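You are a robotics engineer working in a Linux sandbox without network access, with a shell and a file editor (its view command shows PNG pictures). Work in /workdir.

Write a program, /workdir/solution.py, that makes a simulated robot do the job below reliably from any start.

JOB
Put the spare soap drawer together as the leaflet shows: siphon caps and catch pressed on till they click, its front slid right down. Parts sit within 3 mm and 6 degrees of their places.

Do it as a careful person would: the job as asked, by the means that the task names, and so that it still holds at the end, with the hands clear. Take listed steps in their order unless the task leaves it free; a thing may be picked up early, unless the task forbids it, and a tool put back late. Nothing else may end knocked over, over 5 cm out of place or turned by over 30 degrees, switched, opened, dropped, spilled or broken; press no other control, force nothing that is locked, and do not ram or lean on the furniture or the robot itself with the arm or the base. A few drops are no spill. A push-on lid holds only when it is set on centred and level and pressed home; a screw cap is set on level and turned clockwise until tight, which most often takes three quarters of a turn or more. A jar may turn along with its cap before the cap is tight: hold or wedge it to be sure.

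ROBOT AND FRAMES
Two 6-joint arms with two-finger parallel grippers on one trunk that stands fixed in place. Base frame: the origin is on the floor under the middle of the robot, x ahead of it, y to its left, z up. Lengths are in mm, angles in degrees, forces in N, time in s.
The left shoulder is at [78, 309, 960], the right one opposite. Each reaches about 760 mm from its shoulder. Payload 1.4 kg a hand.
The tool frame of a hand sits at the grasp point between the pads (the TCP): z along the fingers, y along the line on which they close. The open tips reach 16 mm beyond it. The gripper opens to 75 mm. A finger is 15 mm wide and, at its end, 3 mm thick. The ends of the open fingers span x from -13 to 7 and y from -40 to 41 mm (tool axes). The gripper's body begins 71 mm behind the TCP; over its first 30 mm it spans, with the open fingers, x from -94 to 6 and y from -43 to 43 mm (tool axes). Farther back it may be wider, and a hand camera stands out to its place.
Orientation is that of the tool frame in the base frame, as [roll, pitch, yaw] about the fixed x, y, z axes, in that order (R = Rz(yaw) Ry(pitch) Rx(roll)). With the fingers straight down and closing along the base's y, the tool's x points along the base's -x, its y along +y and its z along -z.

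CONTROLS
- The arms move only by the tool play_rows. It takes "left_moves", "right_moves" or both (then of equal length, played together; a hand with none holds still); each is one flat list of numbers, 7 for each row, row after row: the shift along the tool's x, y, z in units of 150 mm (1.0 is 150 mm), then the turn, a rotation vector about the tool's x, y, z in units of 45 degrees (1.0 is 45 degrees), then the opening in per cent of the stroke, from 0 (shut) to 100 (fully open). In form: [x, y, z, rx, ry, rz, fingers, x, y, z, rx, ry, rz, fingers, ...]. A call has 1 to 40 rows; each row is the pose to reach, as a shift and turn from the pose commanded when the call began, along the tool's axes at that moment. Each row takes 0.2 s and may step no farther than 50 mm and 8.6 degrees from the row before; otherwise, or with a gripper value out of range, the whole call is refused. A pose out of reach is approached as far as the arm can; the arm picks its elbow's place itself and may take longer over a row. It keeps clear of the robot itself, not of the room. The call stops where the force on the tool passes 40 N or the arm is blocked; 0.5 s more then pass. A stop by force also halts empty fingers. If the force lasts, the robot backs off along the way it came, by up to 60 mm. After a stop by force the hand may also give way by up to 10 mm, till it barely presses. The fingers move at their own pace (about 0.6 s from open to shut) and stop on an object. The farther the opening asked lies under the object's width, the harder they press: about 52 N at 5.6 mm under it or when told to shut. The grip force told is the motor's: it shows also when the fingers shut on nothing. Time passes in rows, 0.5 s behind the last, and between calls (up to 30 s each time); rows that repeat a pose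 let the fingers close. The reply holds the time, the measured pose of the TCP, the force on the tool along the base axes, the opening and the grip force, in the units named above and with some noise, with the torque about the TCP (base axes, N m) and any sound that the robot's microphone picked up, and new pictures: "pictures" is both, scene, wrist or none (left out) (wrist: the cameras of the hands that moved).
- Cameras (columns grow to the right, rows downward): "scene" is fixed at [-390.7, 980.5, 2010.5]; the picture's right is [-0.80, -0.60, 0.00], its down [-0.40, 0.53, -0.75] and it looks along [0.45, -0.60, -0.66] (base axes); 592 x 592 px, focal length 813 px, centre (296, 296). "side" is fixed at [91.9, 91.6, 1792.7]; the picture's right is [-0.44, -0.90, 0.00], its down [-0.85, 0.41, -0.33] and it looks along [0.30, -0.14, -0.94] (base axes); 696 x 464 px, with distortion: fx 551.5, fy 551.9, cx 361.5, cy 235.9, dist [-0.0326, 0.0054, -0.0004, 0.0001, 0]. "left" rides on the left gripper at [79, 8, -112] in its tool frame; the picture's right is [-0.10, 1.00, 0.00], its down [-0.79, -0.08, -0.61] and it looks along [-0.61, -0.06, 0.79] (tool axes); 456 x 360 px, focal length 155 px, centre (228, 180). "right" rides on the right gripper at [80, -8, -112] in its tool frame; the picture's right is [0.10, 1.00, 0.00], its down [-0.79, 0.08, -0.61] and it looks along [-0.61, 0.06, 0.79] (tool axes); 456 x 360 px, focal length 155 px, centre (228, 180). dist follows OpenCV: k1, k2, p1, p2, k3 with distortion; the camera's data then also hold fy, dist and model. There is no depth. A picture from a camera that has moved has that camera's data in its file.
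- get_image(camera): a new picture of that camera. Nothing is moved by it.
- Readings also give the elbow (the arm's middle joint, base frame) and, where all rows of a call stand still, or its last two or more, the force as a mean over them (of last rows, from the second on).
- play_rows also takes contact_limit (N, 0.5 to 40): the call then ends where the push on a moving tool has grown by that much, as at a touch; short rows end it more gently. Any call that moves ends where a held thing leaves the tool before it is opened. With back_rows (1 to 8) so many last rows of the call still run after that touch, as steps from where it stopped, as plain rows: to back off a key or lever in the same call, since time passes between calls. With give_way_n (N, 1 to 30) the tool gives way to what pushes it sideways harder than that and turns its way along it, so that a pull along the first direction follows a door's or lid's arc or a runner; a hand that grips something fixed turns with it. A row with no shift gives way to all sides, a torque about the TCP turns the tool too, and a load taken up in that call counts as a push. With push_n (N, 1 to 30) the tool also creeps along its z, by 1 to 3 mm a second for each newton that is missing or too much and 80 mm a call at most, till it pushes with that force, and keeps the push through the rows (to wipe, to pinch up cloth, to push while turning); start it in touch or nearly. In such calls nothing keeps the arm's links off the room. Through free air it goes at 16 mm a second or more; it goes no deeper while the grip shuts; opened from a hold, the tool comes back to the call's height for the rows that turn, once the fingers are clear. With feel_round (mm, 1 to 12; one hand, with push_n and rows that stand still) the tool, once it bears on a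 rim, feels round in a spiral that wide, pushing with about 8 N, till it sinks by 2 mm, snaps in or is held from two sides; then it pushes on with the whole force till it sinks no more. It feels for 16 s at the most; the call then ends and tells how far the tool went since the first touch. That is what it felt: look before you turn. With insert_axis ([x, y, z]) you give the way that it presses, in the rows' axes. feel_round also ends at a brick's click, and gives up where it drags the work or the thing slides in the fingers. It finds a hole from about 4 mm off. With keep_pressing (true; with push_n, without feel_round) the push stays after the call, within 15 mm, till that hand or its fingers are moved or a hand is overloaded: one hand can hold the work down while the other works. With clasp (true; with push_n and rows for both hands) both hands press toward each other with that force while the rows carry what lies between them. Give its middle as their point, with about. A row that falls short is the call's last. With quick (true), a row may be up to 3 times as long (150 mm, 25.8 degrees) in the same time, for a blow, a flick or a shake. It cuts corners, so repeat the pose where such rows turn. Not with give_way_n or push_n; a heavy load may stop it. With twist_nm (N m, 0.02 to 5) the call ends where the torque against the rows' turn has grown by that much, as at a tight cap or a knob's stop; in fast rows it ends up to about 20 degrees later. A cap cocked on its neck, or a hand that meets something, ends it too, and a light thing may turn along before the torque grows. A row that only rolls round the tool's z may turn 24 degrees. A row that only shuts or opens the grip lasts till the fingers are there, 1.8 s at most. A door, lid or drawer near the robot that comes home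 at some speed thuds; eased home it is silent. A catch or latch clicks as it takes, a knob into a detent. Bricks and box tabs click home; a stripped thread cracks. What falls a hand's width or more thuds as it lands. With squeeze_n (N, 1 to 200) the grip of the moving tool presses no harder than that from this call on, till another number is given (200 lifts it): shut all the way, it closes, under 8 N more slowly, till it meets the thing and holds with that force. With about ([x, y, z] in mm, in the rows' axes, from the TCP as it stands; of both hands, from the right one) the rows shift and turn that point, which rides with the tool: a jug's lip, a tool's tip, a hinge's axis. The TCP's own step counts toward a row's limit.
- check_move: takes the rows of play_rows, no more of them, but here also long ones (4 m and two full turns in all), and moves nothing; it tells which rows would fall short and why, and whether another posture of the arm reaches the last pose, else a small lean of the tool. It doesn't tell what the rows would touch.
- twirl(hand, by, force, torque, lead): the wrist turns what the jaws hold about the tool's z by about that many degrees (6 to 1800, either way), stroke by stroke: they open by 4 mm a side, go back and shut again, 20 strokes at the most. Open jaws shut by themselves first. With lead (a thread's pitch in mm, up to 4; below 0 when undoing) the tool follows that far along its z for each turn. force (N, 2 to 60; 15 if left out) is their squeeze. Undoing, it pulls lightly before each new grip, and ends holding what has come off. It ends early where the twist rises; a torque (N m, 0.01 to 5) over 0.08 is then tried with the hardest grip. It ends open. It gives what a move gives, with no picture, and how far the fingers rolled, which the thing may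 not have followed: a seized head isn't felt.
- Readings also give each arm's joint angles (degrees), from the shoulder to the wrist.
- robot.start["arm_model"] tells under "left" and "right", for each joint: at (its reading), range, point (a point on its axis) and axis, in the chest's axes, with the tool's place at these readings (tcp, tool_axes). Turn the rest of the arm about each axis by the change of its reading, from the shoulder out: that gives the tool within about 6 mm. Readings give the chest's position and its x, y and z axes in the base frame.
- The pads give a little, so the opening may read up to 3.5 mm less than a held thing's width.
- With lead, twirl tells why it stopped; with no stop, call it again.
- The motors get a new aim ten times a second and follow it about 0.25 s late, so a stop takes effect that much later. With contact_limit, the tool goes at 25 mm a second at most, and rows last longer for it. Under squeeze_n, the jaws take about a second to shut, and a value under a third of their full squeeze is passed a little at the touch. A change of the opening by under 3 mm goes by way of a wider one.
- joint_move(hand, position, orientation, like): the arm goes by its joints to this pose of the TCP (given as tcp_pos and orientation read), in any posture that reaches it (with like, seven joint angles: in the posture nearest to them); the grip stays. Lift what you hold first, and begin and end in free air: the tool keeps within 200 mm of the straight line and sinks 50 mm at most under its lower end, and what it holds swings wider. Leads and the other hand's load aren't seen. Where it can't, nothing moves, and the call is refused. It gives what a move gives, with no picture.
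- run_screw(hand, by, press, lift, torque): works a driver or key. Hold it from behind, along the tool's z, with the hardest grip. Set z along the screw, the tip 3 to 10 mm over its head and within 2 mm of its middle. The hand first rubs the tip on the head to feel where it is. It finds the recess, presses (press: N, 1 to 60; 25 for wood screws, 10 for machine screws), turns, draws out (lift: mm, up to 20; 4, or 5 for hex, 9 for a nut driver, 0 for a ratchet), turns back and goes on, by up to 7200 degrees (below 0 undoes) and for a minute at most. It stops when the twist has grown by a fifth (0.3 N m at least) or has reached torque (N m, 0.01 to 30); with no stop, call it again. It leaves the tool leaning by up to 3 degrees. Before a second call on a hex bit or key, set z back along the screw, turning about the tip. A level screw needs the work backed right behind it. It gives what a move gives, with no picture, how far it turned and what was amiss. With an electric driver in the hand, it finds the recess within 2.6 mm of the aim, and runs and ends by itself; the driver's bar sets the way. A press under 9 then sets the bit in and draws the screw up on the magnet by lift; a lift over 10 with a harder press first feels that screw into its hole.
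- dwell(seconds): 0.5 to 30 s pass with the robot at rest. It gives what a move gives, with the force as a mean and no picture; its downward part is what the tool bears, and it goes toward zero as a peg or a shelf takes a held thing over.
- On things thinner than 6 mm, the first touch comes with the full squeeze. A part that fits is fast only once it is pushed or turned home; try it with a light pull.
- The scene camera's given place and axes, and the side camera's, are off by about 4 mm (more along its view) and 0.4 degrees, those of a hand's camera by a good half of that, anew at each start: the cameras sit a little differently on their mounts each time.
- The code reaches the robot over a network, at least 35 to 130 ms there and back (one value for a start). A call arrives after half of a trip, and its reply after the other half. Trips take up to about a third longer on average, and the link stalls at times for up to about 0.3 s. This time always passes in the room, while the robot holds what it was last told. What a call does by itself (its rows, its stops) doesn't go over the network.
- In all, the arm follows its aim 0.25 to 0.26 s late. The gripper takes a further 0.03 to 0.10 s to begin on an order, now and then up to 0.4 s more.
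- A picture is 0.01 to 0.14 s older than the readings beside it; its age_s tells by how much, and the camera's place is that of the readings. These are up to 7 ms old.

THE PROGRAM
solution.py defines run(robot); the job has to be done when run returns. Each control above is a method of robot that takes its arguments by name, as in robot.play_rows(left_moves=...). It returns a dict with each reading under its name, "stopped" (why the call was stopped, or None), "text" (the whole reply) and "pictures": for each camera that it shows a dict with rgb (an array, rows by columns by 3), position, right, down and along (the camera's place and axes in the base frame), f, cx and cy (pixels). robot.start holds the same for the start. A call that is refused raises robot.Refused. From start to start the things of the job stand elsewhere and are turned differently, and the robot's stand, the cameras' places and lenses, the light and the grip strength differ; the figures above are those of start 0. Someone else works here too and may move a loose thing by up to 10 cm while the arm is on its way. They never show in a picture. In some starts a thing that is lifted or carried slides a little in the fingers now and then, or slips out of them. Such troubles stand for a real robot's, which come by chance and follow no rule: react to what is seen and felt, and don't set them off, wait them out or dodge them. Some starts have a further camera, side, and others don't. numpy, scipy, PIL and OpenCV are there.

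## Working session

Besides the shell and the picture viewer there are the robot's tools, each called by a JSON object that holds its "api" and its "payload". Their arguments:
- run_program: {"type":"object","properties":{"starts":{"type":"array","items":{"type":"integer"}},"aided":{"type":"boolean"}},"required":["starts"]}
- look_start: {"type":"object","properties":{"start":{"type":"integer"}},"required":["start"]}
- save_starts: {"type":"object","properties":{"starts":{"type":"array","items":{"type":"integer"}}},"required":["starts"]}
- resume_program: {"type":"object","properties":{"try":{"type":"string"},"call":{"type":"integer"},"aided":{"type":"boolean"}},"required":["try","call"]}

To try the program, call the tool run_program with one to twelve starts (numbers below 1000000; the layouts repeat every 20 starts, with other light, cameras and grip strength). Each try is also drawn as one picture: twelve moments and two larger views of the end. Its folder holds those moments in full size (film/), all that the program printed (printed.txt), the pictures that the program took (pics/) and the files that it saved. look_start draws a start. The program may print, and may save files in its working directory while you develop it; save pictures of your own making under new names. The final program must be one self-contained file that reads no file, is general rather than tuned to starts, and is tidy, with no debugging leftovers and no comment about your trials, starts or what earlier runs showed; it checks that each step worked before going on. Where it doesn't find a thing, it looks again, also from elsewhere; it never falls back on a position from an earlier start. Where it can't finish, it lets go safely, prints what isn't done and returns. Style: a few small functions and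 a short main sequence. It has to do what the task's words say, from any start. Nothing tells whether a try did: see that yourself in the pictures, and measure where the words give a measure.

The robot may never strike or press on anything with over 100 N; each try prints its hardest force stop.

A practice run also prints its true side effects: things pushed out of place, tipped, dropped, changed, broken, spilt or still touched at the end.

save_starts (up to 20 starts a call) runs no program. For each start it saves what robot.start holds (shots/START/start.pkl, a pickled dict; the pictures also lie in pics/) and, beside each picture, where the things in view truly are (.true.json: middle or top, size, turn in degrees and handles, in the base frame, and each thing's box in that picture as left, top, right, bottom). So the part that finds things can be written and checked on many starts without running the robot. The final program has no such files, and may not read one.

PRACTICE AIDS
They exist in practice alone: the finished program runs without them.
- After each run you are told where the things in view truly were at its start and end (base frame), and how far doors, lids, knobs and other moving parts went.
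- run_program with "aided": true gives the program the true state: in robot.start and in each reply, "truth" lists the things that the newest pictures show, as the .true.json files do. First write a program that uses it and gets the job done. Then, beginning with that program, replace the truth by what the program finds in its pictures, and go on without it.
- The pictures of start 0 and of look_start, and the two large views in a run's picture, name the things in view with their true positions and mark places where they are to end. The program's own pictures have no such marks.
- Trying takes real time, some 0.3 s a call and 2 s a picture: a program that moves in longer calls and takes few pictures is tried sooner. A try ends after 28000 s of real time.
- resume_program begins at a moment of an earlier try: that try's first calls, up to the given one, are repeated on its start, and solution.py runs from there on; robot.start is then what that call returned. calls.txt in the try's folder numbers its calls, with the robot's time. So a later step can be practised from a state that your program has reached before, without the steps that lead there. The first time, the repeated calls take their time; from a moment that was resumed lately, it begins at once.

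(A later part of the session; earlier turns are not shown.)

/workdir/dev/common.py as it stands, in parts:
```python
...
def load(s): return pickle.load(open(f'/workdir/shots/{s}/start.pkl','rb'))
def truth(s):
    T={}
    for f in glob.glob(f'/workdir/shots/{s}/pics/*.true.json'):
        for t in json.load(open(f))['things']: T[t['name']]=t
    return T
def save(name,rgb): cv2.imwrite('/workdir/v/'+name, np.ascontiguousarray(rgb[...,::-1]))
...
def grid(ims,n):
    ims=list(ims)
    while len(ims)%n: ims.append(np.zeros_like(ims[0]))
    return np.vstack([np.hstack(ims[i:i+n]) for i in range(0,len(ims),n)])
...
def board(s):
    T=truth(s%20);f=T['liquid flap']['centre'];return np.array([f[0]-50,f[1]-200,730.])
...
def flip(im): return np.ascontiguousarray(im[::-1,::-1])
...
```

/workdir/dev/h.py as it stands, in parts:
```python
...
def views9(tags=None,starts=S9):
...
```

```bash
cd /workdir; cat src/c_vision.py src/d_chain.py; cat dev/h.py dev/common.py dev/base1.py dev/t14.py
```

```text
# ---------------------------------------------------------------- seeing

class View:
    """One picture, with its camera's pose T and the bodies that are expected in it."""

    def __init__(self, picture, T, scene):
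        self.rgb, self.T, self.scene = picture["rgb"], T, scene
        self.f, self.centre = picture["f"], np.array([picture["cx"], picture["cy"]])
        self.size = np.array(self.rgb.shape[1::-1])
        self.smooth = cv2.GaussianBlur(self.rgb.astype(np.float32), (0, 0), 0.6)
        self.slopes = [cv2.Scharr(self.smooth, -1, *d, scale=1 / 32) for d in ((1, 0), (0, 1))]
        sharp, soft = (np.hypot(*[cv2.GaussianBlur(s[..., 1], (0, 0), k) for s in self.slopes]) for k in (0.1, 1))
        crest = (soft > 8) & (soft >= cv2.dilate(soft, np.ones((3, 3))))
        self.blur = np.clip(np.percentile(sharp[crest] / soft[crest], 30) ** 2 - 1, 0.3, 1.6) ** -0.5

    def project(self, points):
        local = apply(inv(self.T), points)
        return local[..., :2] / np.maximum(local[..., 2:], 1) * self.f + self.centre

    def rays(self, pixels):
        return np.c_[(pixels - self.centre) / self.f, np.ones(len(pixels))]

    def cast(self, pixels, scene):
        """Face label, inverse depth and colour of what each pixel should show."""
        rays, (u, v) = self.rays(pixels).T, pixels.T.copy()
        label, near, colour = np.zeros(len(u), int), np.zeros(len(u)), np.tile(WOOD, (len(u), 1))
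        for index, body in enumerate(scene):
            eye = inv(body.T) @ self.T
            starts = np.cumsum([0] + [len(solid.corners) for solid in body.solids[:-1]])
            outline = self.project(apply(body.T, body.corners))
            bounds = zip(np.minimum.reduceat(outline, starts), np.maximum.reduceat(outline, starts))
            for solid, ((u0, v0), (u1, v1)) in zip(body.solids, bounds):
                inside = np.flatnonzero((u > u0) & (u < u1) & (v > v0) & (v < v1))
                planes = solid.planes @ eye
                front = planes[:, 3] > 0
                if len(inside) and front.any():
                    depth = -(planes[:, :3] / (planes[:, 3:] + 1e-9)) @ rays[:, inside]
                    entry = depth[front].min(0)
                    hit = entry > np.maximum(depth[~front].max(0), near[inside])
                    face, inside = np.flatnonzero(front)[depth[front][:, hit].argmin(0)], inside[hit]
                    label[inside], near[inside] = solid.faces[face] ^ index, entry[hit]
                    colour[inside] = solid.colours[face]
        return label, near, colour

    def edge_points(self, body, spacing, source=None):
        """Points on the visible edges of a body, with their normals in the picture."""
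        ends, eye = [], inv(body.T) @ self.T[:, 3]
        for k, solid in enumerate(body.solids):
            a, b, left, right = solid.edges.T
            front = solid.planes @ eye > 0
            shown = (front[left] != front[right]) | (front[left] & (solid.faces[left] != solid.faces[right]))
            ends.append(np.stack([solid.corners[a[shown]], solid.corners[b[shown]]], 1))
            if source is not None: source.append(np.c_[np.full(shown.sum(), k), a[shown], b[shown]])  #DEV
        ends = apply(body.T, np.concatenate(ends))
        lengths = norm(np.diff(self.project(ends), axis=1)[:, 0], axis=1)
        counts = np.clip(lengths / spacing + np.arange(len(ends)) * 0.618 % 1, 0, 150).astype(int)
        edge = np.repeat(np.arange(len(ends)), counts)
        along = (np.concatenate([np.arange(n) for n in counts]) + 0.5) / counts[edge]
        spans = ends[edge, 1] - ends[edge, 0]
        points = ends[edge, 0] + along[:, None] * spans
        pixels, depth = self.project(points), apply(inv(self.T), points)[:, 2]
        normals = (self.project(points + 1e-3 * spans) - pixels)[:, ::-1] * [1, -1]
        normals /= norm(normals, axis=1, keepdims=True) + 1e-12
        keep = np.flatnonzero((depth > 20) & ((pixels > 5) & (pixels < self.size - 5)).all(1))
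        sides = np.concatenate([pixels[keep] + s * normals[keep] for s in (-0.05, 0.05)])
        label, near = (x.reshape(2, -1) for x in self.cast(sides, self.scene)[:2])
        keep = keep[(label[0] != label[1]) & (near.max(0) * (depth[keep] - 1) < 1)]
        if source is not None: source[:] = [np.concatenate(source)[edge[keep]], along[keep]]  #DEV
        return points[keep], normals[keep]

    def edge_scores(self, points, normals, shifts):
        """How well the picture, shifted along each normal, shows the run of faces expected there."""
        n, pixels, across = len(points), self.project(points), np.arange(-3.375, 3.4, 0.25)
        label, _, colour = self.cast((pixels[:, None] + across[:, None] * normals[:, None]).reshape(-1, 2), self.scene)
        places = np.where(np.diff(label.reshape(n, -1)) != 0, across[1:] - 0.125, np.inf)
        nearest = np.arange(n)[:, None], np.abs(places).argsort(1)[:, :3]
        places, contrast = places[nearest], np.diff(colour.reshape(n, -1, 3), axis=1)[nearest]
        contrast = contrast - 0.8 * contrast.mean(2, keepdims=True)
        used = np.isfinite(places)
        places = np.where(used, places, 0)
        where = pixels[:, None, None] + (places[..., None] + shifts)[..., None] * normals[:, None, None] - 0.5
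        where = where.reshape(n, -1, 2).astype(np.float32)
        slope = sum(cv2.remap(s, where, None, cv2.INTER_CUBIC) * normals[:, k, None, None]
                    for k, s in enumerate(self.slopes)).reshape(n, 3, -1, 3)
        agrees = used[..., None] & ((slope * contrast[:, :, None]).sum(3) >= 0)
        slope = (slope * agrees[..., None]).reshape(n, 3, -1)
        overlap = np.exp(-0.5 * ((places[:, None] - places[..., None]) / self.blur) ** 2)
        overlap = overlap * used[:, None] * used[..., None] + 0.05 * np.eye(3)
        energy = (slope * (inv(overlap) @ slope)).reshape(n, 3, len(shifts), 3).sum((1, 3))
        return np.sqrt(energy / 3), 1 / used.sum(1).clip(1)

    def jacobian(self, points, normals, origin):
        """Pixels that each edge moves along its normal for each mm and degree of a nudge about origin."""
        local = apply(inv(self.T), points)
        pull = np.c_[normals, -(normals * local[:, :2]).sum(1) / local[:, 2]] * self.f / local[:, 2:]
        pull = pull @ self.T[:3, :3].T
        return np.c_[pull, np.radians(np.cross(points - origin, pull))]


def best_peaks(scores, shifts, expected, width):
    """Place and strength of the likeliest peak in each row of scores."""
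    middle = scores[:, 1:-1]
    peak = (middle >= scores[:, :-2]) & (middle > scores[:, 2:])
    merit = peak * middle / (middle + 8) * np.exp(-0.5 * ((shifts[1:-1] - expected[:, None]) / width) ** 2)
    row, k = np.arange(len(scores)), merit.argmax(1) + 1
    before, top, after = scores[row, k - 1], scores[row, k], scores[row, k + 1]
    fraction = np.clip(0.5 * (before - after) / np.minimum(before - 2 * top + after, -1e-6), -0.5, 0.5)
    return shifts[k] + fraction * (shifts[1] - shifts[0]), top * (merit.max(1) > 0)


def rough_step(J, scores, share, shifts, covariance):
    """Draws ever narrower clouds of steps and gives the one that puts most edges on edges."""
    merit = (scores ** 2 / (scores ** 2 + 100) * share[:, None]).astype(np.float32)
    root, rows = np.linalg.cholesky(covariance), np.arange(len(J)) * len(shifts)
    best = rng.normal(size=(60, len(root)))
    for width in np.geomspace(max(shifts[-1] / 6, 0.8), 0.5, 6):
        table = gaussian_filter1d(merit, 2 * width, axis=1, mode="constant")
        table[:, [0, -1]] = table.mean(1, keepdims=True)
        spread = np.linalg.cholesky(np.cov(best.T) + 1e-6 * np.eye(len(root)))
        draws = best[rng.integers(len(best), size=1200)] + 0.7 * rng.normal(size=(1200, len(root))) @ spread.T
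        index = np.clip(2 * (draws @ (J @ root).T - shifts[0]) + 0.5, 0, len(shifts) - 1).astype(int)
        total = table.ravel()[rows + index].sum(1) - 0.3 * (draws ** 2).sum(1)
        best = draws[np.argsort(-total)[:60]]
    return root @ best[0]


def fit(view, bodies, doubts, spacing=4):
    """Moves the view or bodies named in doubts till the edges of the bodies lie on the picture's.

    Gives the share of each body's edges that do, and the covariance that is left."""
    starts, covariance = {mover: mover.T for mover in doubts}, block_diag(*doubts.values())
    prior, narrowing = inv(covariance), 1
    for _ in range(6):
        edges = [view.edge_points(body, spacing) for body in bodies]
        points, normals = map(np.concatenate, zip(*edges))
        owner = np.repeat(np.arange(len(bodies)), [len(p) for p, _ in edges])
        if len(points) < 10:
            return np.zeros(len(bodies)), covariance
        J = np.hstack([view.jacobian(points, normals, mover.T[:3, 3])
                       * (-1 if mover is view else owner[:, None] == bodies.index(mover)) for mover in doubts])
        reach = np.clip(np.ceil(3 * narrowing * np.percentile(((J @ covariance) * J).sum(1), 80) ** 0.5), 3, 30)
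        shifts = np.arange(-reach, reach + 0.1, 0.5)
        scores, share = view.edge_scores(points, normals, shifts)
        back = np.concatenate([change(mover.T, start) for mover, start in starts.items()])
        step = rough_step(J, scores, share, shifts, covariance * narrowing ** 2) if reach > 3 else 0 * back
        for width in np.geomspace(1.5, 0.7, 5):
            found, strength = best_peaks(scores, shifts, J @ step, width)
            miss = (found - J @ step) / width
            weight = share * strength ** 2 / (strength ** 2 + 9) / (1 + (miss / 0.6) ** 2) ** 2 / width ** 2
            left = inv((J.T * weight) @ J + prior)
            step = left @ (J.T @ (weight * found) + prior @ back)
        for mover, part in zip(doubts, step.reshape(-1, 6)):
            mover.T = nudged(mover.T, part)
        moved = np.percentile(abs(J @ step), 90)
        if moved < 0.6:
            break
        narrowing *= min(0.5, moved / reach)
    matched = (abs(found - J @ step) < 0.7) & (strength > 1.5)
    return np.bincount(owner, matched, len(bodies)) / (np.bincount(owner, None, len(bodies)) + 5), left


def tone(rgb):
    """Two measures of hue and one of brightness, each in units of its usual scatter."""
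    return np.log(np.float32(rgb) + 4) @ np.float32([[12, 0, 0], [-12, -12, 4], [0, 12, 0]])


def likeness(tones, colour):
    """From 0 to 1: how surely each tone is that colour of the palette rather than another."""
    distance = np.stack([((tones - shade) ** 2).sum(-1) for shade in tone(PALETTE)])
    weight = np.exp(0.5 * (distance.min(0) - distance))
    return weight[PALETTE.index(colour)] / weight.sum(0)


def unexplained(view, colour):
    """Picture of where a colour shows although the scene has nothing of that colour there."""
    tones = tone(view.smooth)
    tones -= np.median(tones[likeness(tones, WOOD) > 0.5], 0) - tone(WOOD)
    coarse = np.mgrid[1.5:view.size[0]:3, 1.5:view.size[1]:3].T
    expected = view.cast(coarse.reshape(-1, 2), view.scene)[2].reshape(*coarse.shape[:2], 3)
    known = cv2.dilate(likeness(tone(expected), colour), np.ones((3, 3)))
    return likeness(tones, colour) * (1 - cv2.resize(known, view.size))


def guesses(view, thing, board, count=3):
    """The likeliest poses of a thing that rests on or by the board, judged by its colour and outline."""
    image = np.pad(unexplained(view, thing.colour), 1)
    cloud = rng.uniform(thing.corners.min(0) - 7, thing.corners.max(0) + 7, (6000, 3))
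    gap = Body(thing.solids, np.eye(4)).clearance(cloud)
    inner, outer = cloud[gap < 0][:70], cloud[(gap > 3) & (gap < 7)][:70]
    n = 5000
    rest = np.array(thing.rests)[rng.integers(len(thing.rests), size=n)]
    R = Rotation.from_rotvec(rng.uniform(-np.pi, np.pi, (n, 1)) * [0, 0, 1]).as_matrix() @ rest[:, :3, :3]
    row, column = np.unravel_index(rng.choice(image.size, n, p=(image ** 2 + 1e-9).ravel() / (image ** 2 + 1e-9).sum()), image.shape)
    rays = view.rays(np.c_[column, row] - 0.5) @ view.T[:3, :3].T
    offset = np.einsum("nij,nj->ni", R, inner[rng.integers(len(inner), size=n)])
    drop = board[2, 3] + rest[:, 2, 3] + offset[:, 2] - view.T[2, 3]
    t = view.T[:3, 3] + rays * (drop / np.minimum(rays[:, 2], -0.01))[:, None] - offset
    for spread in (5, 4, 3, 2, 1, 0):
        pixels = view.project(np.r_[inner, outer] @ R.transpose(0, 2, 1) + t[:, None])
        seen = cv2.remap(image, np.float32(pixels + 0.5), None, cv2.INTER_LINEAR)
        score = seen[:, :len(inner)].mean(1) - 0.7 * seen[:, len(inner):].mean(1)
        score -= (abs(t[:, :2] - board[:2, 3] - [-40, 0]) > [220, 480]).any(1)
        order = np.argsort(-score)
        if spread:
            parent = np.r_[order[:60], np.repeat(order[:60], 20)]
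            step = rng.normal(size=(len(parent), 6)) * spread * thing.freedom * (np.arange(len(parent)) >= 60)[:, None]
            R, t = Rotation.from_rotvec(step[:, 3:], degrees=True).as_matrix() @ R[parent], t[parent] + step[:, :3]
    T = np.eye(4)
    T[:3, :3], T[:3, 3] = R[order[0]], t[order[0]]
    return T, score[order[0]]


# ---------------------------------------------------------------- arms

class Chain:
    """The kinematics of one arm."""

    def __init__(self, model, chest):
        turning = np.any(model["axis"], axis=1)
        self.at, self.range, self.axes = (np.array(model[key])[turning] for key in ("at", "range", "axis"))
        self.points = np.array(model["point"])[turning] + chest
        self.tool = pose(np.add(model["tcp"], chest), turn_of(np.transpose(model["tool_axes"])))

    def forward(self, joints, point=(0, 0, 0)):
        """The tool's pose, and the nudge that a degree of each joint gives to a point of the tool."""
        T, axes, pivots = np.eye(4), [], []
        for angle, pivot, axis in zip(joints - self.at, self.points, self.axes):
            turn = pose(turn=angle * axis)
            turn[:3, 3] = pivot - turn[:3, :3] @ pivot
            T = T @ turn
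            axes.append(T[:3, :3] @ axis)
            pivots.append(apply(T, pivot))
        T = T @ self.tool
        return T, np.c_[np.radians(np.cross(axes, apply(T, point) - pivots)), axes].T

    def inverse(self, goal):
        """Joint angles that give the tool this pose, or None."""
        joints = np.array([0, 30, 100, 40, 90, 0.0])
        for _ in range(16):
            T, J = self.forward(joints)
            step = np.linalg.solve(J, change(T, goal))
            joints = (joints + step / max(1, abs(step[:5]).max() / 30) + 180) % 360 - 180
            if abs(step).max() < 0.2:
                return joints

from common import *
import time,sys
np.set_printoptions(suppress=True,linewidth=220,precision=2)
for f in sorted(glob.glob('/workdir/src/[a-z]_*.py')): exec(compile(open(f).read(),f,'exec'))
def rtcp(r,h):
    T=np.eye(4);T[:3,:3]=Rotation.from_euler('xyz',r[h+'_orientation'],degrees=True).as_matrix();T[:3,3]=r[h+'_tcp_pos'];return T
def pcam(p):
    T=np.eye(4);T[:3,:3]=Rotation.from_matrix(np.c_[p['right'],p['down'],p['along']]).as_matrix();T[:3,3]=p['position'];return T
def draw(v,bodies,k=3,crop=None,spacing=2,gamma=1):
    im=cv2.resize((255*(v.rgb/255)**gamma).astype(np.uint8),None,fx=k,fy=k,interpolation=cv2.INTER_CUBIC)
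    for b,col in zip(bodies,itertools.cycle([(255,0,0),(255,255,0),(255,0,255),(0,255,255)])):
        P,n=v.edge_points(b,spacing)
        for x,y in v.project(P)*k: im[int(y):int(y)+1+(k>3),int(x):int(x)+1+(k>3)]=col
    if crop is not None:
        x,y,w,h=[int(c) for c in crop];x=int(np.clip(x-w//2,0,456-w));y=int(np.clip(y-h//2,0,360-h));im=im[y*k:(y+h)*k,x*k:(x+w)*k]
    return flip(im)
NAMES={'green siphon cap':(lambda:cap_solids(GREEN),(0,0,34.5),0),'blue siphon cap':(lambda:cap_solids(BLUE),(0,0,34.5),0),'release catch':(catch_solids,(11.5,0,9),0),'liquid flap':(lambda:plate_solids(SLATE),(0,0,37),90),'lint comb':(lambda:plate_solids(BLACK),(0,0,37),90),'softener cover':(cover_solids,(0,0,14),0),'drawer front':(front_solids,(0,0,39),0)}
def truepose(t):
    T=pose(t['centre'],(0,0,t['yaw']+NAMES[t['name']][2]))@pose(-np.array(NAMES[t['name']][1]))
    if t['tilt']==0: T[2,3]=t['foot_top_z'][0]
    return T
def views9(tags=None,starts=S9):
    import common
    lock={(s,tag):T for s,tag,c,T,left,q in pickle.load(open('/workdir/dev/lock9.pkl','rb'))};BS,DS=board_solids(),drawer_solids();SS={n:x[0]() for n,x in NAMES.items()}
    for s in starts:
        O=common.board(s);tr=truth(s)
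        for tag,c,p,r in pics(9,None,s):
            if tag=='start' or (tags and tag not in tags): continue
            T=lock[s,tag];H=T@inv(pcam(p))@rtcp(r,c)
            v=View(p,T,[Body(BS,pose(O)),Body(DS,pose(O)),Body(finger_solids(75,1 if c=='right' else -1),H),Body(PALM,H)])
            v.parts={n:Body(SS[n],truepose(tr[n])) for n in NAMES if n in tr};v.s,v.tag,v.tr,v.O=s,tag,tr,O
            yield v
import os; os.environ["OPENBLAS_NUM_THREADS"]="1"; os.environ["OMP_NUM_THREADS"]="1"
import pickle, json, glob, numpy as np, cv2
def load(s): return pickle.load(open(f'/workdir/shots/{s}/start.pkl','rb'))
def truth(s):
    T={}
    for f in glob.glob(f'/workdir/shots/{s}/pics/*.true.json'):
        for t in json.load(open(f))['things']: T[t['name']]=t
    return T
def save(name,rgb): cv2.imwrite('/workdir/v/'+name, np.ascontiguousarray(rgb[...,::-1]))
def proj(p,X):
    X=np.atleast_2d(np.array(X,float))-p['position']
    x=X@p['right'];y=X@p['down'];z=X@p['along']
    x=x/z;y=y/z
    if 'dist' in p:
        k1,k2,p1,p2,k3=p['dist'];r=x*x+y*y;k=1+k1*r+k2*r*r+k3*r**3
        x,y=x*k+2*p1*x*y+p2*(r+2*x*x),y*k+p1*(r+2*y*y)+2*p2*x*y
    return np.c_[p['f']*x+p['cx'],p.get('fy',p['f'])*y+p['cy']]
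def log(run):
    f=glob.glob(f'/workdir/runs/{run:03d}_*/log.pkl')[0]
    return pickle.load(open(f,'rb'))
def pics(run,cam=None):
    out=[]
    for e in log(run):
        for c,p in (e[1].get('pictures') or {}).items():
            if cam is None or c in cam: out.append((e[0],c,p,e[1]))
    return out
def grid(ims,n):
    ims=list(ims)
    while len(ims)%n: ims.append(np.zeros_like(ims[0]))
    return np.vstack([np.hstack(ims[i:i+n]) for i in range(0,len(ims),n)])
def up(im,k): return cv2.resize(im,None,fx=k,fy=k,interpolation=cv2.INTER_CUBIC)
BOARD={0:(485,-80),6:(435,20),7:(385,70)}
def board(s):
    T=truth(s%20);f=T['liquid flap']['centre'];return np.array([f[0]-50,f[1]-200,730.])
def rectify(p,O,U,V,ur,vr,k):
    u=np.arange(ur[0],ur[1],1/k);v=np.arange(vr[0],vr[1],1/k)
    uu,vv=np.meshgrid(u,v)
    X=np.array(O)+uu.reshape(-1,1)*np.array(U)+vv.reshape(-1,1)*np.array(V)
    q=proj(p,X).reshape(len(v),len(u),2).astype(np.float32)
    return cv2.remap(p['rgb'],q[...,0]-.5,q[...,1]-.5,cv2.INTER_CUBIC)
def ticks(im,ur,vr,k,step=10):
    im=im.copy()
    for u in range(int(np.ceil(ur[0]/step))*step,int(ur[1]),step):
        x=int((u-ur[0])*k);cv2.line(im,(x,0),(x,8),(255,0,0),1)
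        if u%(2*step)==0: cv2.putText(im,str(u),(x-10,20),0,.35,(255,255,0),1)
        for v in range(int(np.ceil(vr[0]/step))*step,int(vr[1]),step): cv2.circle(im,(x,int((v-vr[0])*k)),1,(255,0,0),-1)
    for v in range(int(np.ceil(vr[0]/step))*step,int(vr[1]),step):
        y=int((v-vr[0])*k);cv2.putText(im,str(v),(2,y+4),0,.35,(255,255,0),1)
    return im
def log(run,s='*'):
    return pickle.load(open(glob.glob(f'/workdir/runs/{run:03d}_start{s}/log.pkl')[0],'rb'))
def pics(run,cam=None,s='*'):
    return [(e[0],c,p,e[1]) for e in log(run,s) for c,p in (e[1].get('pictures') or {}).items() if cam is None or c in cam]
def flip(im): return np.ascontiguousarray(im[::-1,::-1])
S9=[0,2,3,5,7,10,11,13,15,16,17,19]
import numpy as np, cv2, pickle, time
from scipy.spatial.transform import Rotation as Rot
LOG=[]
def pose(p,rpy=None,R=None):
    T=np.eye(4);T[:3,3]=p
    T[:3,:3]=Rot.from_euler('xyz',rpy,degrees=True).as_matrix() if R is None else R
    return T
def down(p,yaw=0,pitch=0,roll=0):
    R=Rot.from_euler('z',yaw,degrees=True).as_matrix()@np.diag([-1.,1,-1])@Rot.from_euler('yx',[pitch,roll],degrees=True).as_matrix()
    return pose(p,R=R)
class Bot:
    def __init__(s,robot):
        s.r=robot;s.last=robot.start;s.grip={'left':100,'right':100};LOG.append(('start',robot.start))
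    def tcp(s,h): return pose(s.last[h+'_tcp_pos'],s.last[h+'_orientation'])
    def call(s,name,tag='',**k):
        r=getattr(s.r,name)(**k)
        LOG.append((tag or name,r,k))
        if 'left_tcp_pos' in r: s.last=r
        return r
    def goto(s,h,T,grip=None,step=30,turn=7,hold=0,tag='',**k):
        if grip is not None: s.grip[h]=grip
        D=np.linalg.inv(s.tcp(h))@T
        rv=Rot.from_matrix(D[:3,:3]).as_rotvec(degrees=True)
        n=int(max(1,np.ceil(np.linalg.norm(D[:3,3])/step),np.ceil(np.linalg.norm(rv)/turn)))
        rows=[]
        for i in list(range(1,n+1))+[n]*hold:
            rows+=list(D[:3,3]*i/n/150)+list(rv*i/n/45)+[s.grip[h]]
        r=s.call('play_rows',tag,**{h+'_moves':[float(x) for x in rows]},**k)
        E=np.linalg.inv(T)@s.tcp(h)
        print(tag,h,'t',r['t'],'err',np.round(s.tcp(h)[:3,3]-T[:3,3],1),np.round(Rot.from_matrix(E[:3,:3]).as_rotvec(degrees=True),1),'F',r[h+'_contact_force'],'w',r[h+'_gripper_width'],r['stopped'])
        return r
def dump(): pickle.dump(LOG,open('log.pkl','wb'))
import cv2
inv,norm=np.linalg.inv,np.linalg.norm
def P(p=(0,0,0),r=(0,0,0)):
    T=np.eye(4);T[:3,:3]=cv2.Rodrigues(np.radians(np.array(r,float)))[0];T[:3,3]=p;return T
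def turn_of(T): return Rot.from_matrix(T[:3,:3]).as_rotvec(degrees=True)
def nudged(T,s): return P(T[:3,3]+s[:3],s[3:])@P(r=turn_of(T))
def change(A,B): return np.r_[B[:3,3]-A[:3,3],turn_of(B@inv(A))]
class Chain:
    def __init__(s,model,chest):
        m=[i for i,a in enumerate(model['axis']) if any(a)]
        s.at,s.range,s.points,s.axes=(np.array(model[k])[m] for k in('at','range','point','axis'));s.m=m
        s.points=s.points+chest;s.tool=P(np.add(model['tcp'],chest),Rot.from_matrix(np.array(model['tool_axes']).T).as_rotvec(degrees=True))
    def forward(s,q):
        T=np.eye(4);ax=[];pt=[]
        for a,p,x in zip(q-s.at,s.points,s.axes):
            T=T@P(p,a*x)@P(-p);ax.append(T[:3,:3]@x);pt.append(T[:3,:3]@p+T[:3,3])
        T=T@s.tool
        return T,np.c_[np.radians(np.cross(ax,T[:3,3]-pt)),ax].T
    def inverse(s,G):
        q=np.array([0,30,100,40,90,0.])
        for i in range(30):
            T,J=s.forward(q);d=np.linalg.solve(J,change(T,G));q=q+d/max(1,abs(d).max()/25)
            if abs(d).max()<.001: return q
from h import *
COL={'green siphon cap':GREEN,'blue siphon cap':BLUE,'release catch':ORANGE,'softener cover':BLUE,'drawer front':WHITE}
for v in views9(['R0','R1','L0','L1']):
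    out=[]
    if v.tag=='R0':
        th=Body(v.scene[1].solids);th.colour=WHITE;th.rests=[np.eye(4)];th.freedom=np.array([2,2,.5,.2,.2,1]);sc=v.scene;v.scene=sc[2:]
        T,s=guesses(v,th,pose((410,-30,730)));v.scene=sc;out.append(f'drawer {s:.2f} {change(sc[1].T,T)[[0,1,5]].round()}')
    for n,c in COL.items():
        if n not in v.parts or (n=='softener cover')!=(v.tag[0]=='L'): continue
        th=v.parts[n];th.colour=c;th.rests=[np.eye(4)];th.freedom=np.array([1,1,0,0,0,2] if n!='softener cover' else [1,1,.7,1,1,1.5]);t=time.time()
        T,s=guesses(v,th,v.scene[0].T);out.append(f'{n[:9]} {s:.2f} {change(th.T,T)[[0,1] if "cap" in n else [0,1,5]].round()}')
    print(v.s,v.tag,' | '.join(out),round(time.time()-t,1))
```

View /workdir/start0/pics/000_scene.png

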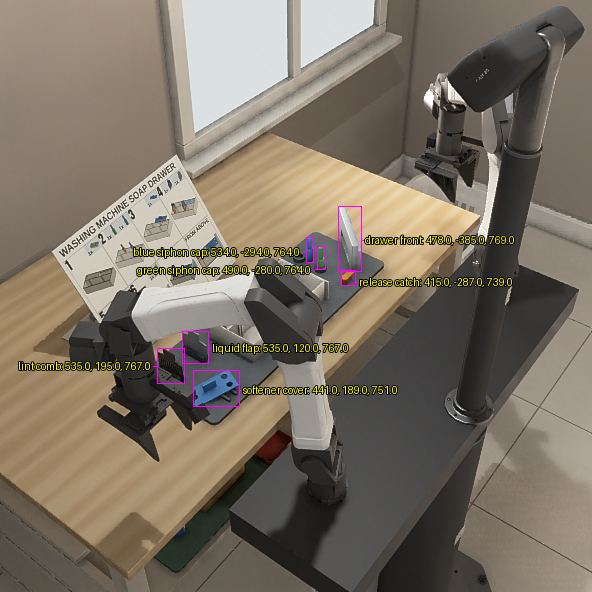

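```bash
cd /workdir/dev; cat > t15.py <<'E'
from h import *
ims=[]
for v in views9(['R0','R1','L0'],[0,3,10,16]):
    ims.append(flip(v.rgb))
save('a.png',grid(ims,3))
E
python t15.py; ls ../runs/009_start0 ../runs/009_start0/pics; python - <<'E'
import json,glob
for f in glob.glob('/workdir/shots/0/pics/*scene*.true.json'):
    d=json.load(open(f))
    for t in d['things']: print(t)
    print({k:v for k,v in d.items() if k!='things'})
E
```

```text
../runs/009_start0:
calls.txt
film
film.png
log.pkl
pics
printed.txt
solution.py

../runs/009_start0/pics:
000_left.json
000_left.png
000_right.json
000_right.png
000_scene.json
000_scene.png
000_side.json
000_side.png
002_right.json
002_right.png
003_left.json
003_left.png
006_right.json
006_right.png
007_right.json
007_right.png
009_right.json
009_right.png
011_right.json
011_right.png
014_left.json
014_left.png
016_left.json
016_left.png
{'name': 'softener cover', 'centre': [441.0, 189.0, 751.0], 'size': [124.0, 49.0, 28.0], 'yaw': -112.0, 'tilt': 7, 'foot_top_z': [728.0, 773.0], 'box': [193, 370, 239, 406]}
{'name': 'liquid flap', 'centre': [535.0, 120.0, 767.0], 'size': [3.0, 69.0, 74.0], 'yaw': -90.0, 'tilt': 0, 'foot_top_z': [730.0, 804.0], 'box': [182, 331, 208, 363]}
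{'name': 'lint comb', 'centre': [535.0, 195.0, 767.0], 'size': [3.0, 69.0, 74.0], 'yaw': -90.0, 'tilt': 0, 'foot_top_z': [730.0, 804.0], 'box': [157, 348, 184, 383]}
{'name': 'drawer front', 'centre': [478.0, -385.0, 769.0], 'size': [24.0, 164.0, 78.0], 'yaw': 46.0, 'tilt': 0, 'foot_top_z': [730.0, 808.0], 'box': [338, 206, 361, 271]}
{'name': 'blue siphon cap', 'centre': [534.0, -294.0, 764.0], 'size': [19.0, 19.0, 69.0], 'yaw': 83.0, 'tilt': 0, 'foot_top_z': [730.0, 799.0], 'box': [306, 237, 313, 262]}
{'name': 'green siphon cap', 'centre': [490.0, -280.0, 764.0], 'size': [19.0, 19.0, 69.0], 'yaw': -90.0, 'tilt': 0, 'foot_top_z': [730.0, 799.0], 'box': [317, 246, 325, 269]}
{'name': 'release catch', 'centre': [415.0, -287.0, 739.0], 'size': [41.0, 18.0, 18.0], 'yaw': -90.0, 'tilt': 0, 'foot_top_z': [730.0, 748.0], 'box': [341, 270, 355, 285]}
{'time_s': 0.0}
```

View /workdir/v/a.png

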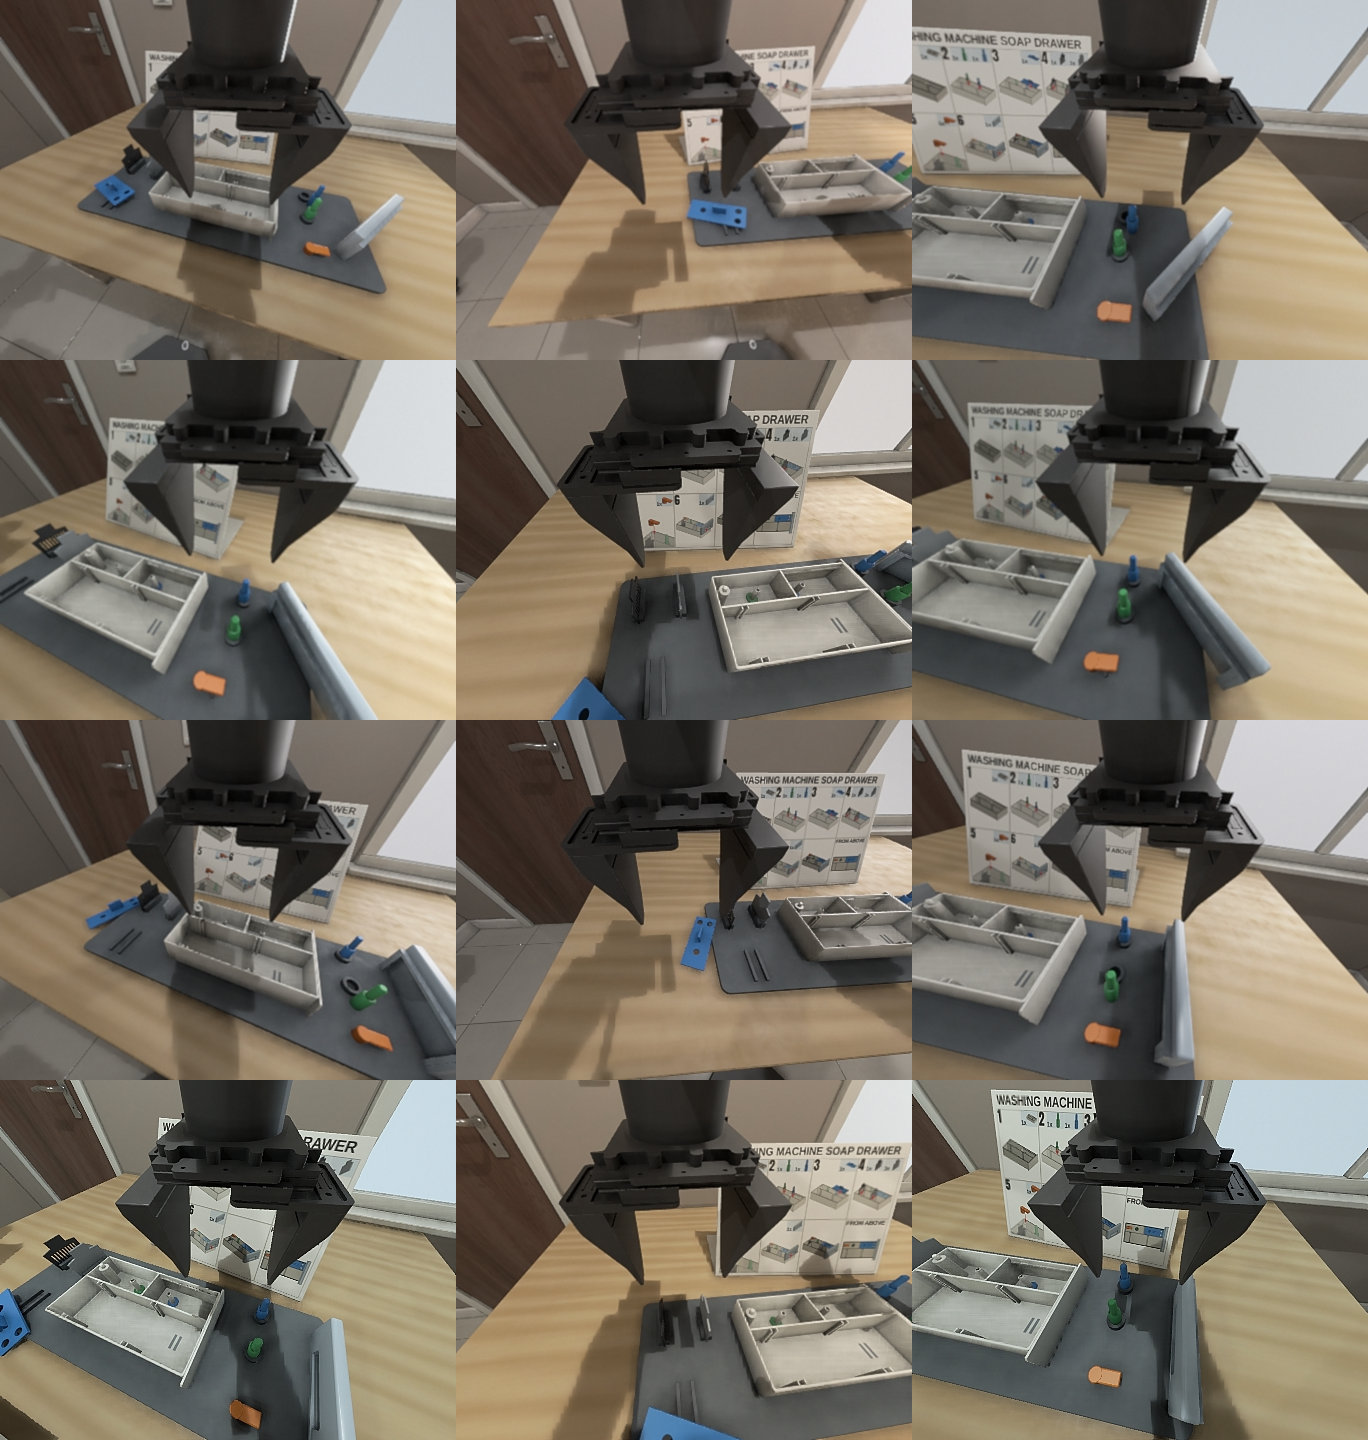

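```bash
cd /workdir/dev; cat t12.py; python - <<'E'
from h import *
s=load(0)
for k,v in s['arm_model']['right'].items(): print(k,v)
print([k for k in s.keys()])
print(s['arm_model']['left']['point'],s['arm_model']['left']['axis'])
print(s['pictures']['right'].keys())
for r in range(20):
    T=truth(r);O=board(r)
    print(r,O[:2],' '.join(f"{n.split()[-1][:5]} {(np.array(T[n]['centre'])-O)[:2].round()} {T[n]['yaw']:.0f} {T[n]['tilt']}" for n in ['softener cover','release catch','drawer front'] if n in T))
E
```

```text
from h import *
import common
from scipy.optimize import minimize
BS,DS=board_solids(),drawer_solids()
if not os.path.exists('seq.pkl'):
  seqs=[]
  for run,s in [(3,1),(4,12)]+[(9,s) for s in S9]:
    O=common.board(s);st=log(run,s)[0][1]
    for h in('left','right'):
        K=Chain(st['arm_model'][h],st['chest position']);mir=1 if h=='right' else -1
        p=st['pictures'][h];given=inv(rtcp(st,h))@pcam(p)
        f,m=Body(finger_solids(st[h+'_gripper_width'],mir),np.eye(4)),Body(PALM,np.eye(4))
        v=View(p,given,[f,m]);q,_=fit(v,[f],{v:doubt(1.5,1.5,1.5,.25,.25,.25)},3);mount=v.T
        seq=[];ms=[]
        for tag,c,p,r in pics(run,[h],s):
            if tag in('start','g') or r[h+'_gripper_width']<70: continue
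            f.T=m.T=np.eye(4);v=View(p,given,[f,m]);q,_=fit(v,[f],{v:doubt(1.5,1.5,1.5,.25,.25,.25)},3);ms.append(change(mount,v.T))
            read=pcam(p)@inv(given);T0=read@mount
            b,d=Body(BS,pose(O)),Body(DS,pose(O));f.T=m.T=read
            v=View(p,T0,[b,d,f,m]);q,left=fit(v,[b,d],{v:doubt(9,9,9,3,3,3)})
            j=K.inverse(read)
            if j is None: continue
            seq.append((tag,j,K.forward(j,mount[:3,3])[1],read,change(T0,v.T),left,q))
        if seq: seqs.append(seq);print(run,s,h,'mount',change(given,mount),'scatter',np.std(ms,0),np.mean(ms,0))
  pickle.dump(seqs,open('seq.pkl','wb'))
seqs=pickle.load(open('seq.pkl','rb'))
def runk(th,show=False):
    e=np.exp(th);nll=0
    for seq in seqs:
        P=np.diag(np.r_[[e[0]]*6,[e[1]]*3,[e[2]]*3,[e[3]]*3]**2);x=np.zeros(15);last=None
        for tag,j,J,read,y,left,q in seq:
            R=block_diag(read[:3,:3],read[:3,:3]);F=np.c_[J,np.eye(6)[:,:3],R]
            if last is not None: P[:6,:6]+=np.diag(abs(j-last)*e[4:10]**2);P[6:9,6:9]+=np.eye(3)*norm(j-last)*e[10]**2
            last=j;S=F@P@F.T+left*e[13]**2+np.diag(np.r_[[e[11]]*3,[e[12]]*3]**2);r=y-F@x;m=r@inv(S)@r
            nll+=.5*np.linalg.slogdet(S)[1]+6*np.log(1+m/6)
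            if show: print(tag,r,np.sqrt(np.diag(S)),round(m,1),q) if m>16 or seq is seqs[1] else 0
            G=P@F.T@inv(S);x=x+G@r;P=P-G@F@P
    return nll
th=np.log([2,3,1,.3,.05,.05,.05,.05,.05,.05,.05,.3,.05,2])
r=minimize(runk,th,method='L-BFGS-B',bounds=[(-7,3)]*14,options=dict(maxiter=25));print(np.round(np.exp(r.x),3).tolist(),r.fun);runk(r.x,True)
at [-38.87, 4.98, 0.0, 104.3, 70.81, 90.52, -38.79]
range [[-148.0, 173.0], [-88.0, 118.0], [0.0, 0.0], [2.0, 175.0], [-88.0, 88.0], [2.0, 178.0], [-118.0, 118.0]]
point [[60.0, -300.0, -40.9], [75.6, -312.5, 0.0], [75.6, -312.5, 0.0], [93.4, -326.9, 263.0], [288.9, -484.5, 238.8], [319.5, -509.2, 164.7], [288.6, -484.6, 129.5]]
axis [[0.0, 0.0, 1.0], [0.6275, 0.7786, 0.0], [0.0, 0.0, 0.0], [0.6275, 0.7786, 0.0], [0.6275, 0.7786, 0.0], [-0.7786, 0.6275, 0.0015], [-0.0069, -0.0061, -1.0]]
slides [False, False, False, False, False, False, False]
tcp [243.7, -485.4, -1.2]
tool_axes [[-1.0, 0.0015, 0.0068], [0.0014, 1.0, -0.0061], [-0.0069, -0.0061, -1.0]]
['stopped', 'text', 't', 'left_tcp_pos', 'left_orientation', 'left_contact_force', 'left_wrist_torque', 'left_gripper_width', 'left_grasp_force', 'left_joint angles', 'left_elbow', 'right_tcp_pos', 'right_orientation', 'right_contact_force', 'right_wrist_torque', 'right_gripper_width', 'right_grasp_force', 'right_joint angles', 'right_elbow', 'chest position', 'chest axes', 'pictures', 'arm_model']
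[[60.0, 300.0, -40.9], [77.7, 309.2, 0.0], [77.7, 309.2, 0.0], [99.4, 320.5, 262.9], [321.9, 436.7, 238.4], [356.9, 455.0, 164.3], [321.6, 437.1, 129.1]] [[0.0, 0.0, -1.0], [-0.4628, 0.8864, 0.0], [0.0, 0.0, 0.0], [-0.4628, 0.8864, 0.0], [-0.4628, 0.8864, 0.0], [0.8864, 0.4628, -0.001], [0.0069, -0.0111, 0.9999]]
dict_keys(['position', 'right', 'down', 'along', 'f', 'cx', 'cy', 'age_s', 'rgb'])
0 [485. -80.] cover [-44. 269.] -112 7 catch [ -70. -207.] -90 0 front [  -7. -305.] 46 0
1 [385. -80.] cover [-118.  302.] 70 12 catch [ -41. -215.] 113 0 front [   0. -284.] -90 0
2 [385. -80.] cover [-123.  148.] 81 13 catch [ -68. -200.] 144 0 front [  -2. -297.] 98 0
3 [335.  70.] cover [-101.  313.] -128 0 catch [ -62. -187.] -84 0 front [  13. -300.] -55 0
4 [335. -80.] cover [  0. 357.] -64 6 catch [ -40. -194.] 143 0 front [   0. -284.] -90 0
5 [435.  20.] cover [ 69. 364.] 163 0 catch [ -70. -206.] -90 0 front [   0. -284.] -90 0
6 [435.  20.] cover [-75. 205.] -23 12 catch [ -70. -207.] -90 0 front [   0. -284.] -90 0
7 [385.  70.] cover [ 83. 337.] 165 11 catch [ -70. -206.] -90 0 front [   7. -300.] -147 0
8 [385. -30.] cover [-149.   44.] 90 0 catch [ -70. -207.] -90 0 front [   0. -284.] -90 0
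9 [385. -30.] cover [-33. 334.] 100 7 catch [ -77. -222.] -107 0 front [   0. -284.] -90 0
10 [ 435. -130.] cover [ -3. 348.] -22 8 catch [ -70. -207.] -90 0 front [   0. -284.] -90 0
11 [335.  20.] cover [-65. 296.] -74 7 catch [ -57. -196.] 171 0 front [   7. -284.] 96 0
12 [385. -30.] cover [-53. 351.] -61 6 catch [ -37. -207.] 121 0 front [   0. -284.] -90 0
13 [435. -80.] cover [ 87. 367.] 122 5 catch [ -46. -208.] 29 0 front [   0. -284.] -90 0
14 [385.  20.] cover [ 88. 358.] 34 6 catch [ -70. -206.] -90 0 front [   0. -284.] -90 0
15 [335.  70.] cover [-50. 270.] -77 7 catch [ -70. -206.] -90 0 front [  12. -310.] 84 0
16 [335.  20.] cover [-105.  245.] -110 21 catch [ -70. -206.] -90 0 front [ -10. -303.] 89 0
17 [385.  20.] cover [-41. 273.] -99 7 catch [ -70. -206.] -90 0 front [   0. -284.] -90 0
18 [ 335. -130.] cover [ 68. 353.] -10 12 catch [ -70. -207.] -90 0 front [   0. -284.] -90 0
19 [385. -80.] cover [-103.  220.] -121 16 catch [ -33. -182.] 108 0 front [  17. -298.] -58 0
```

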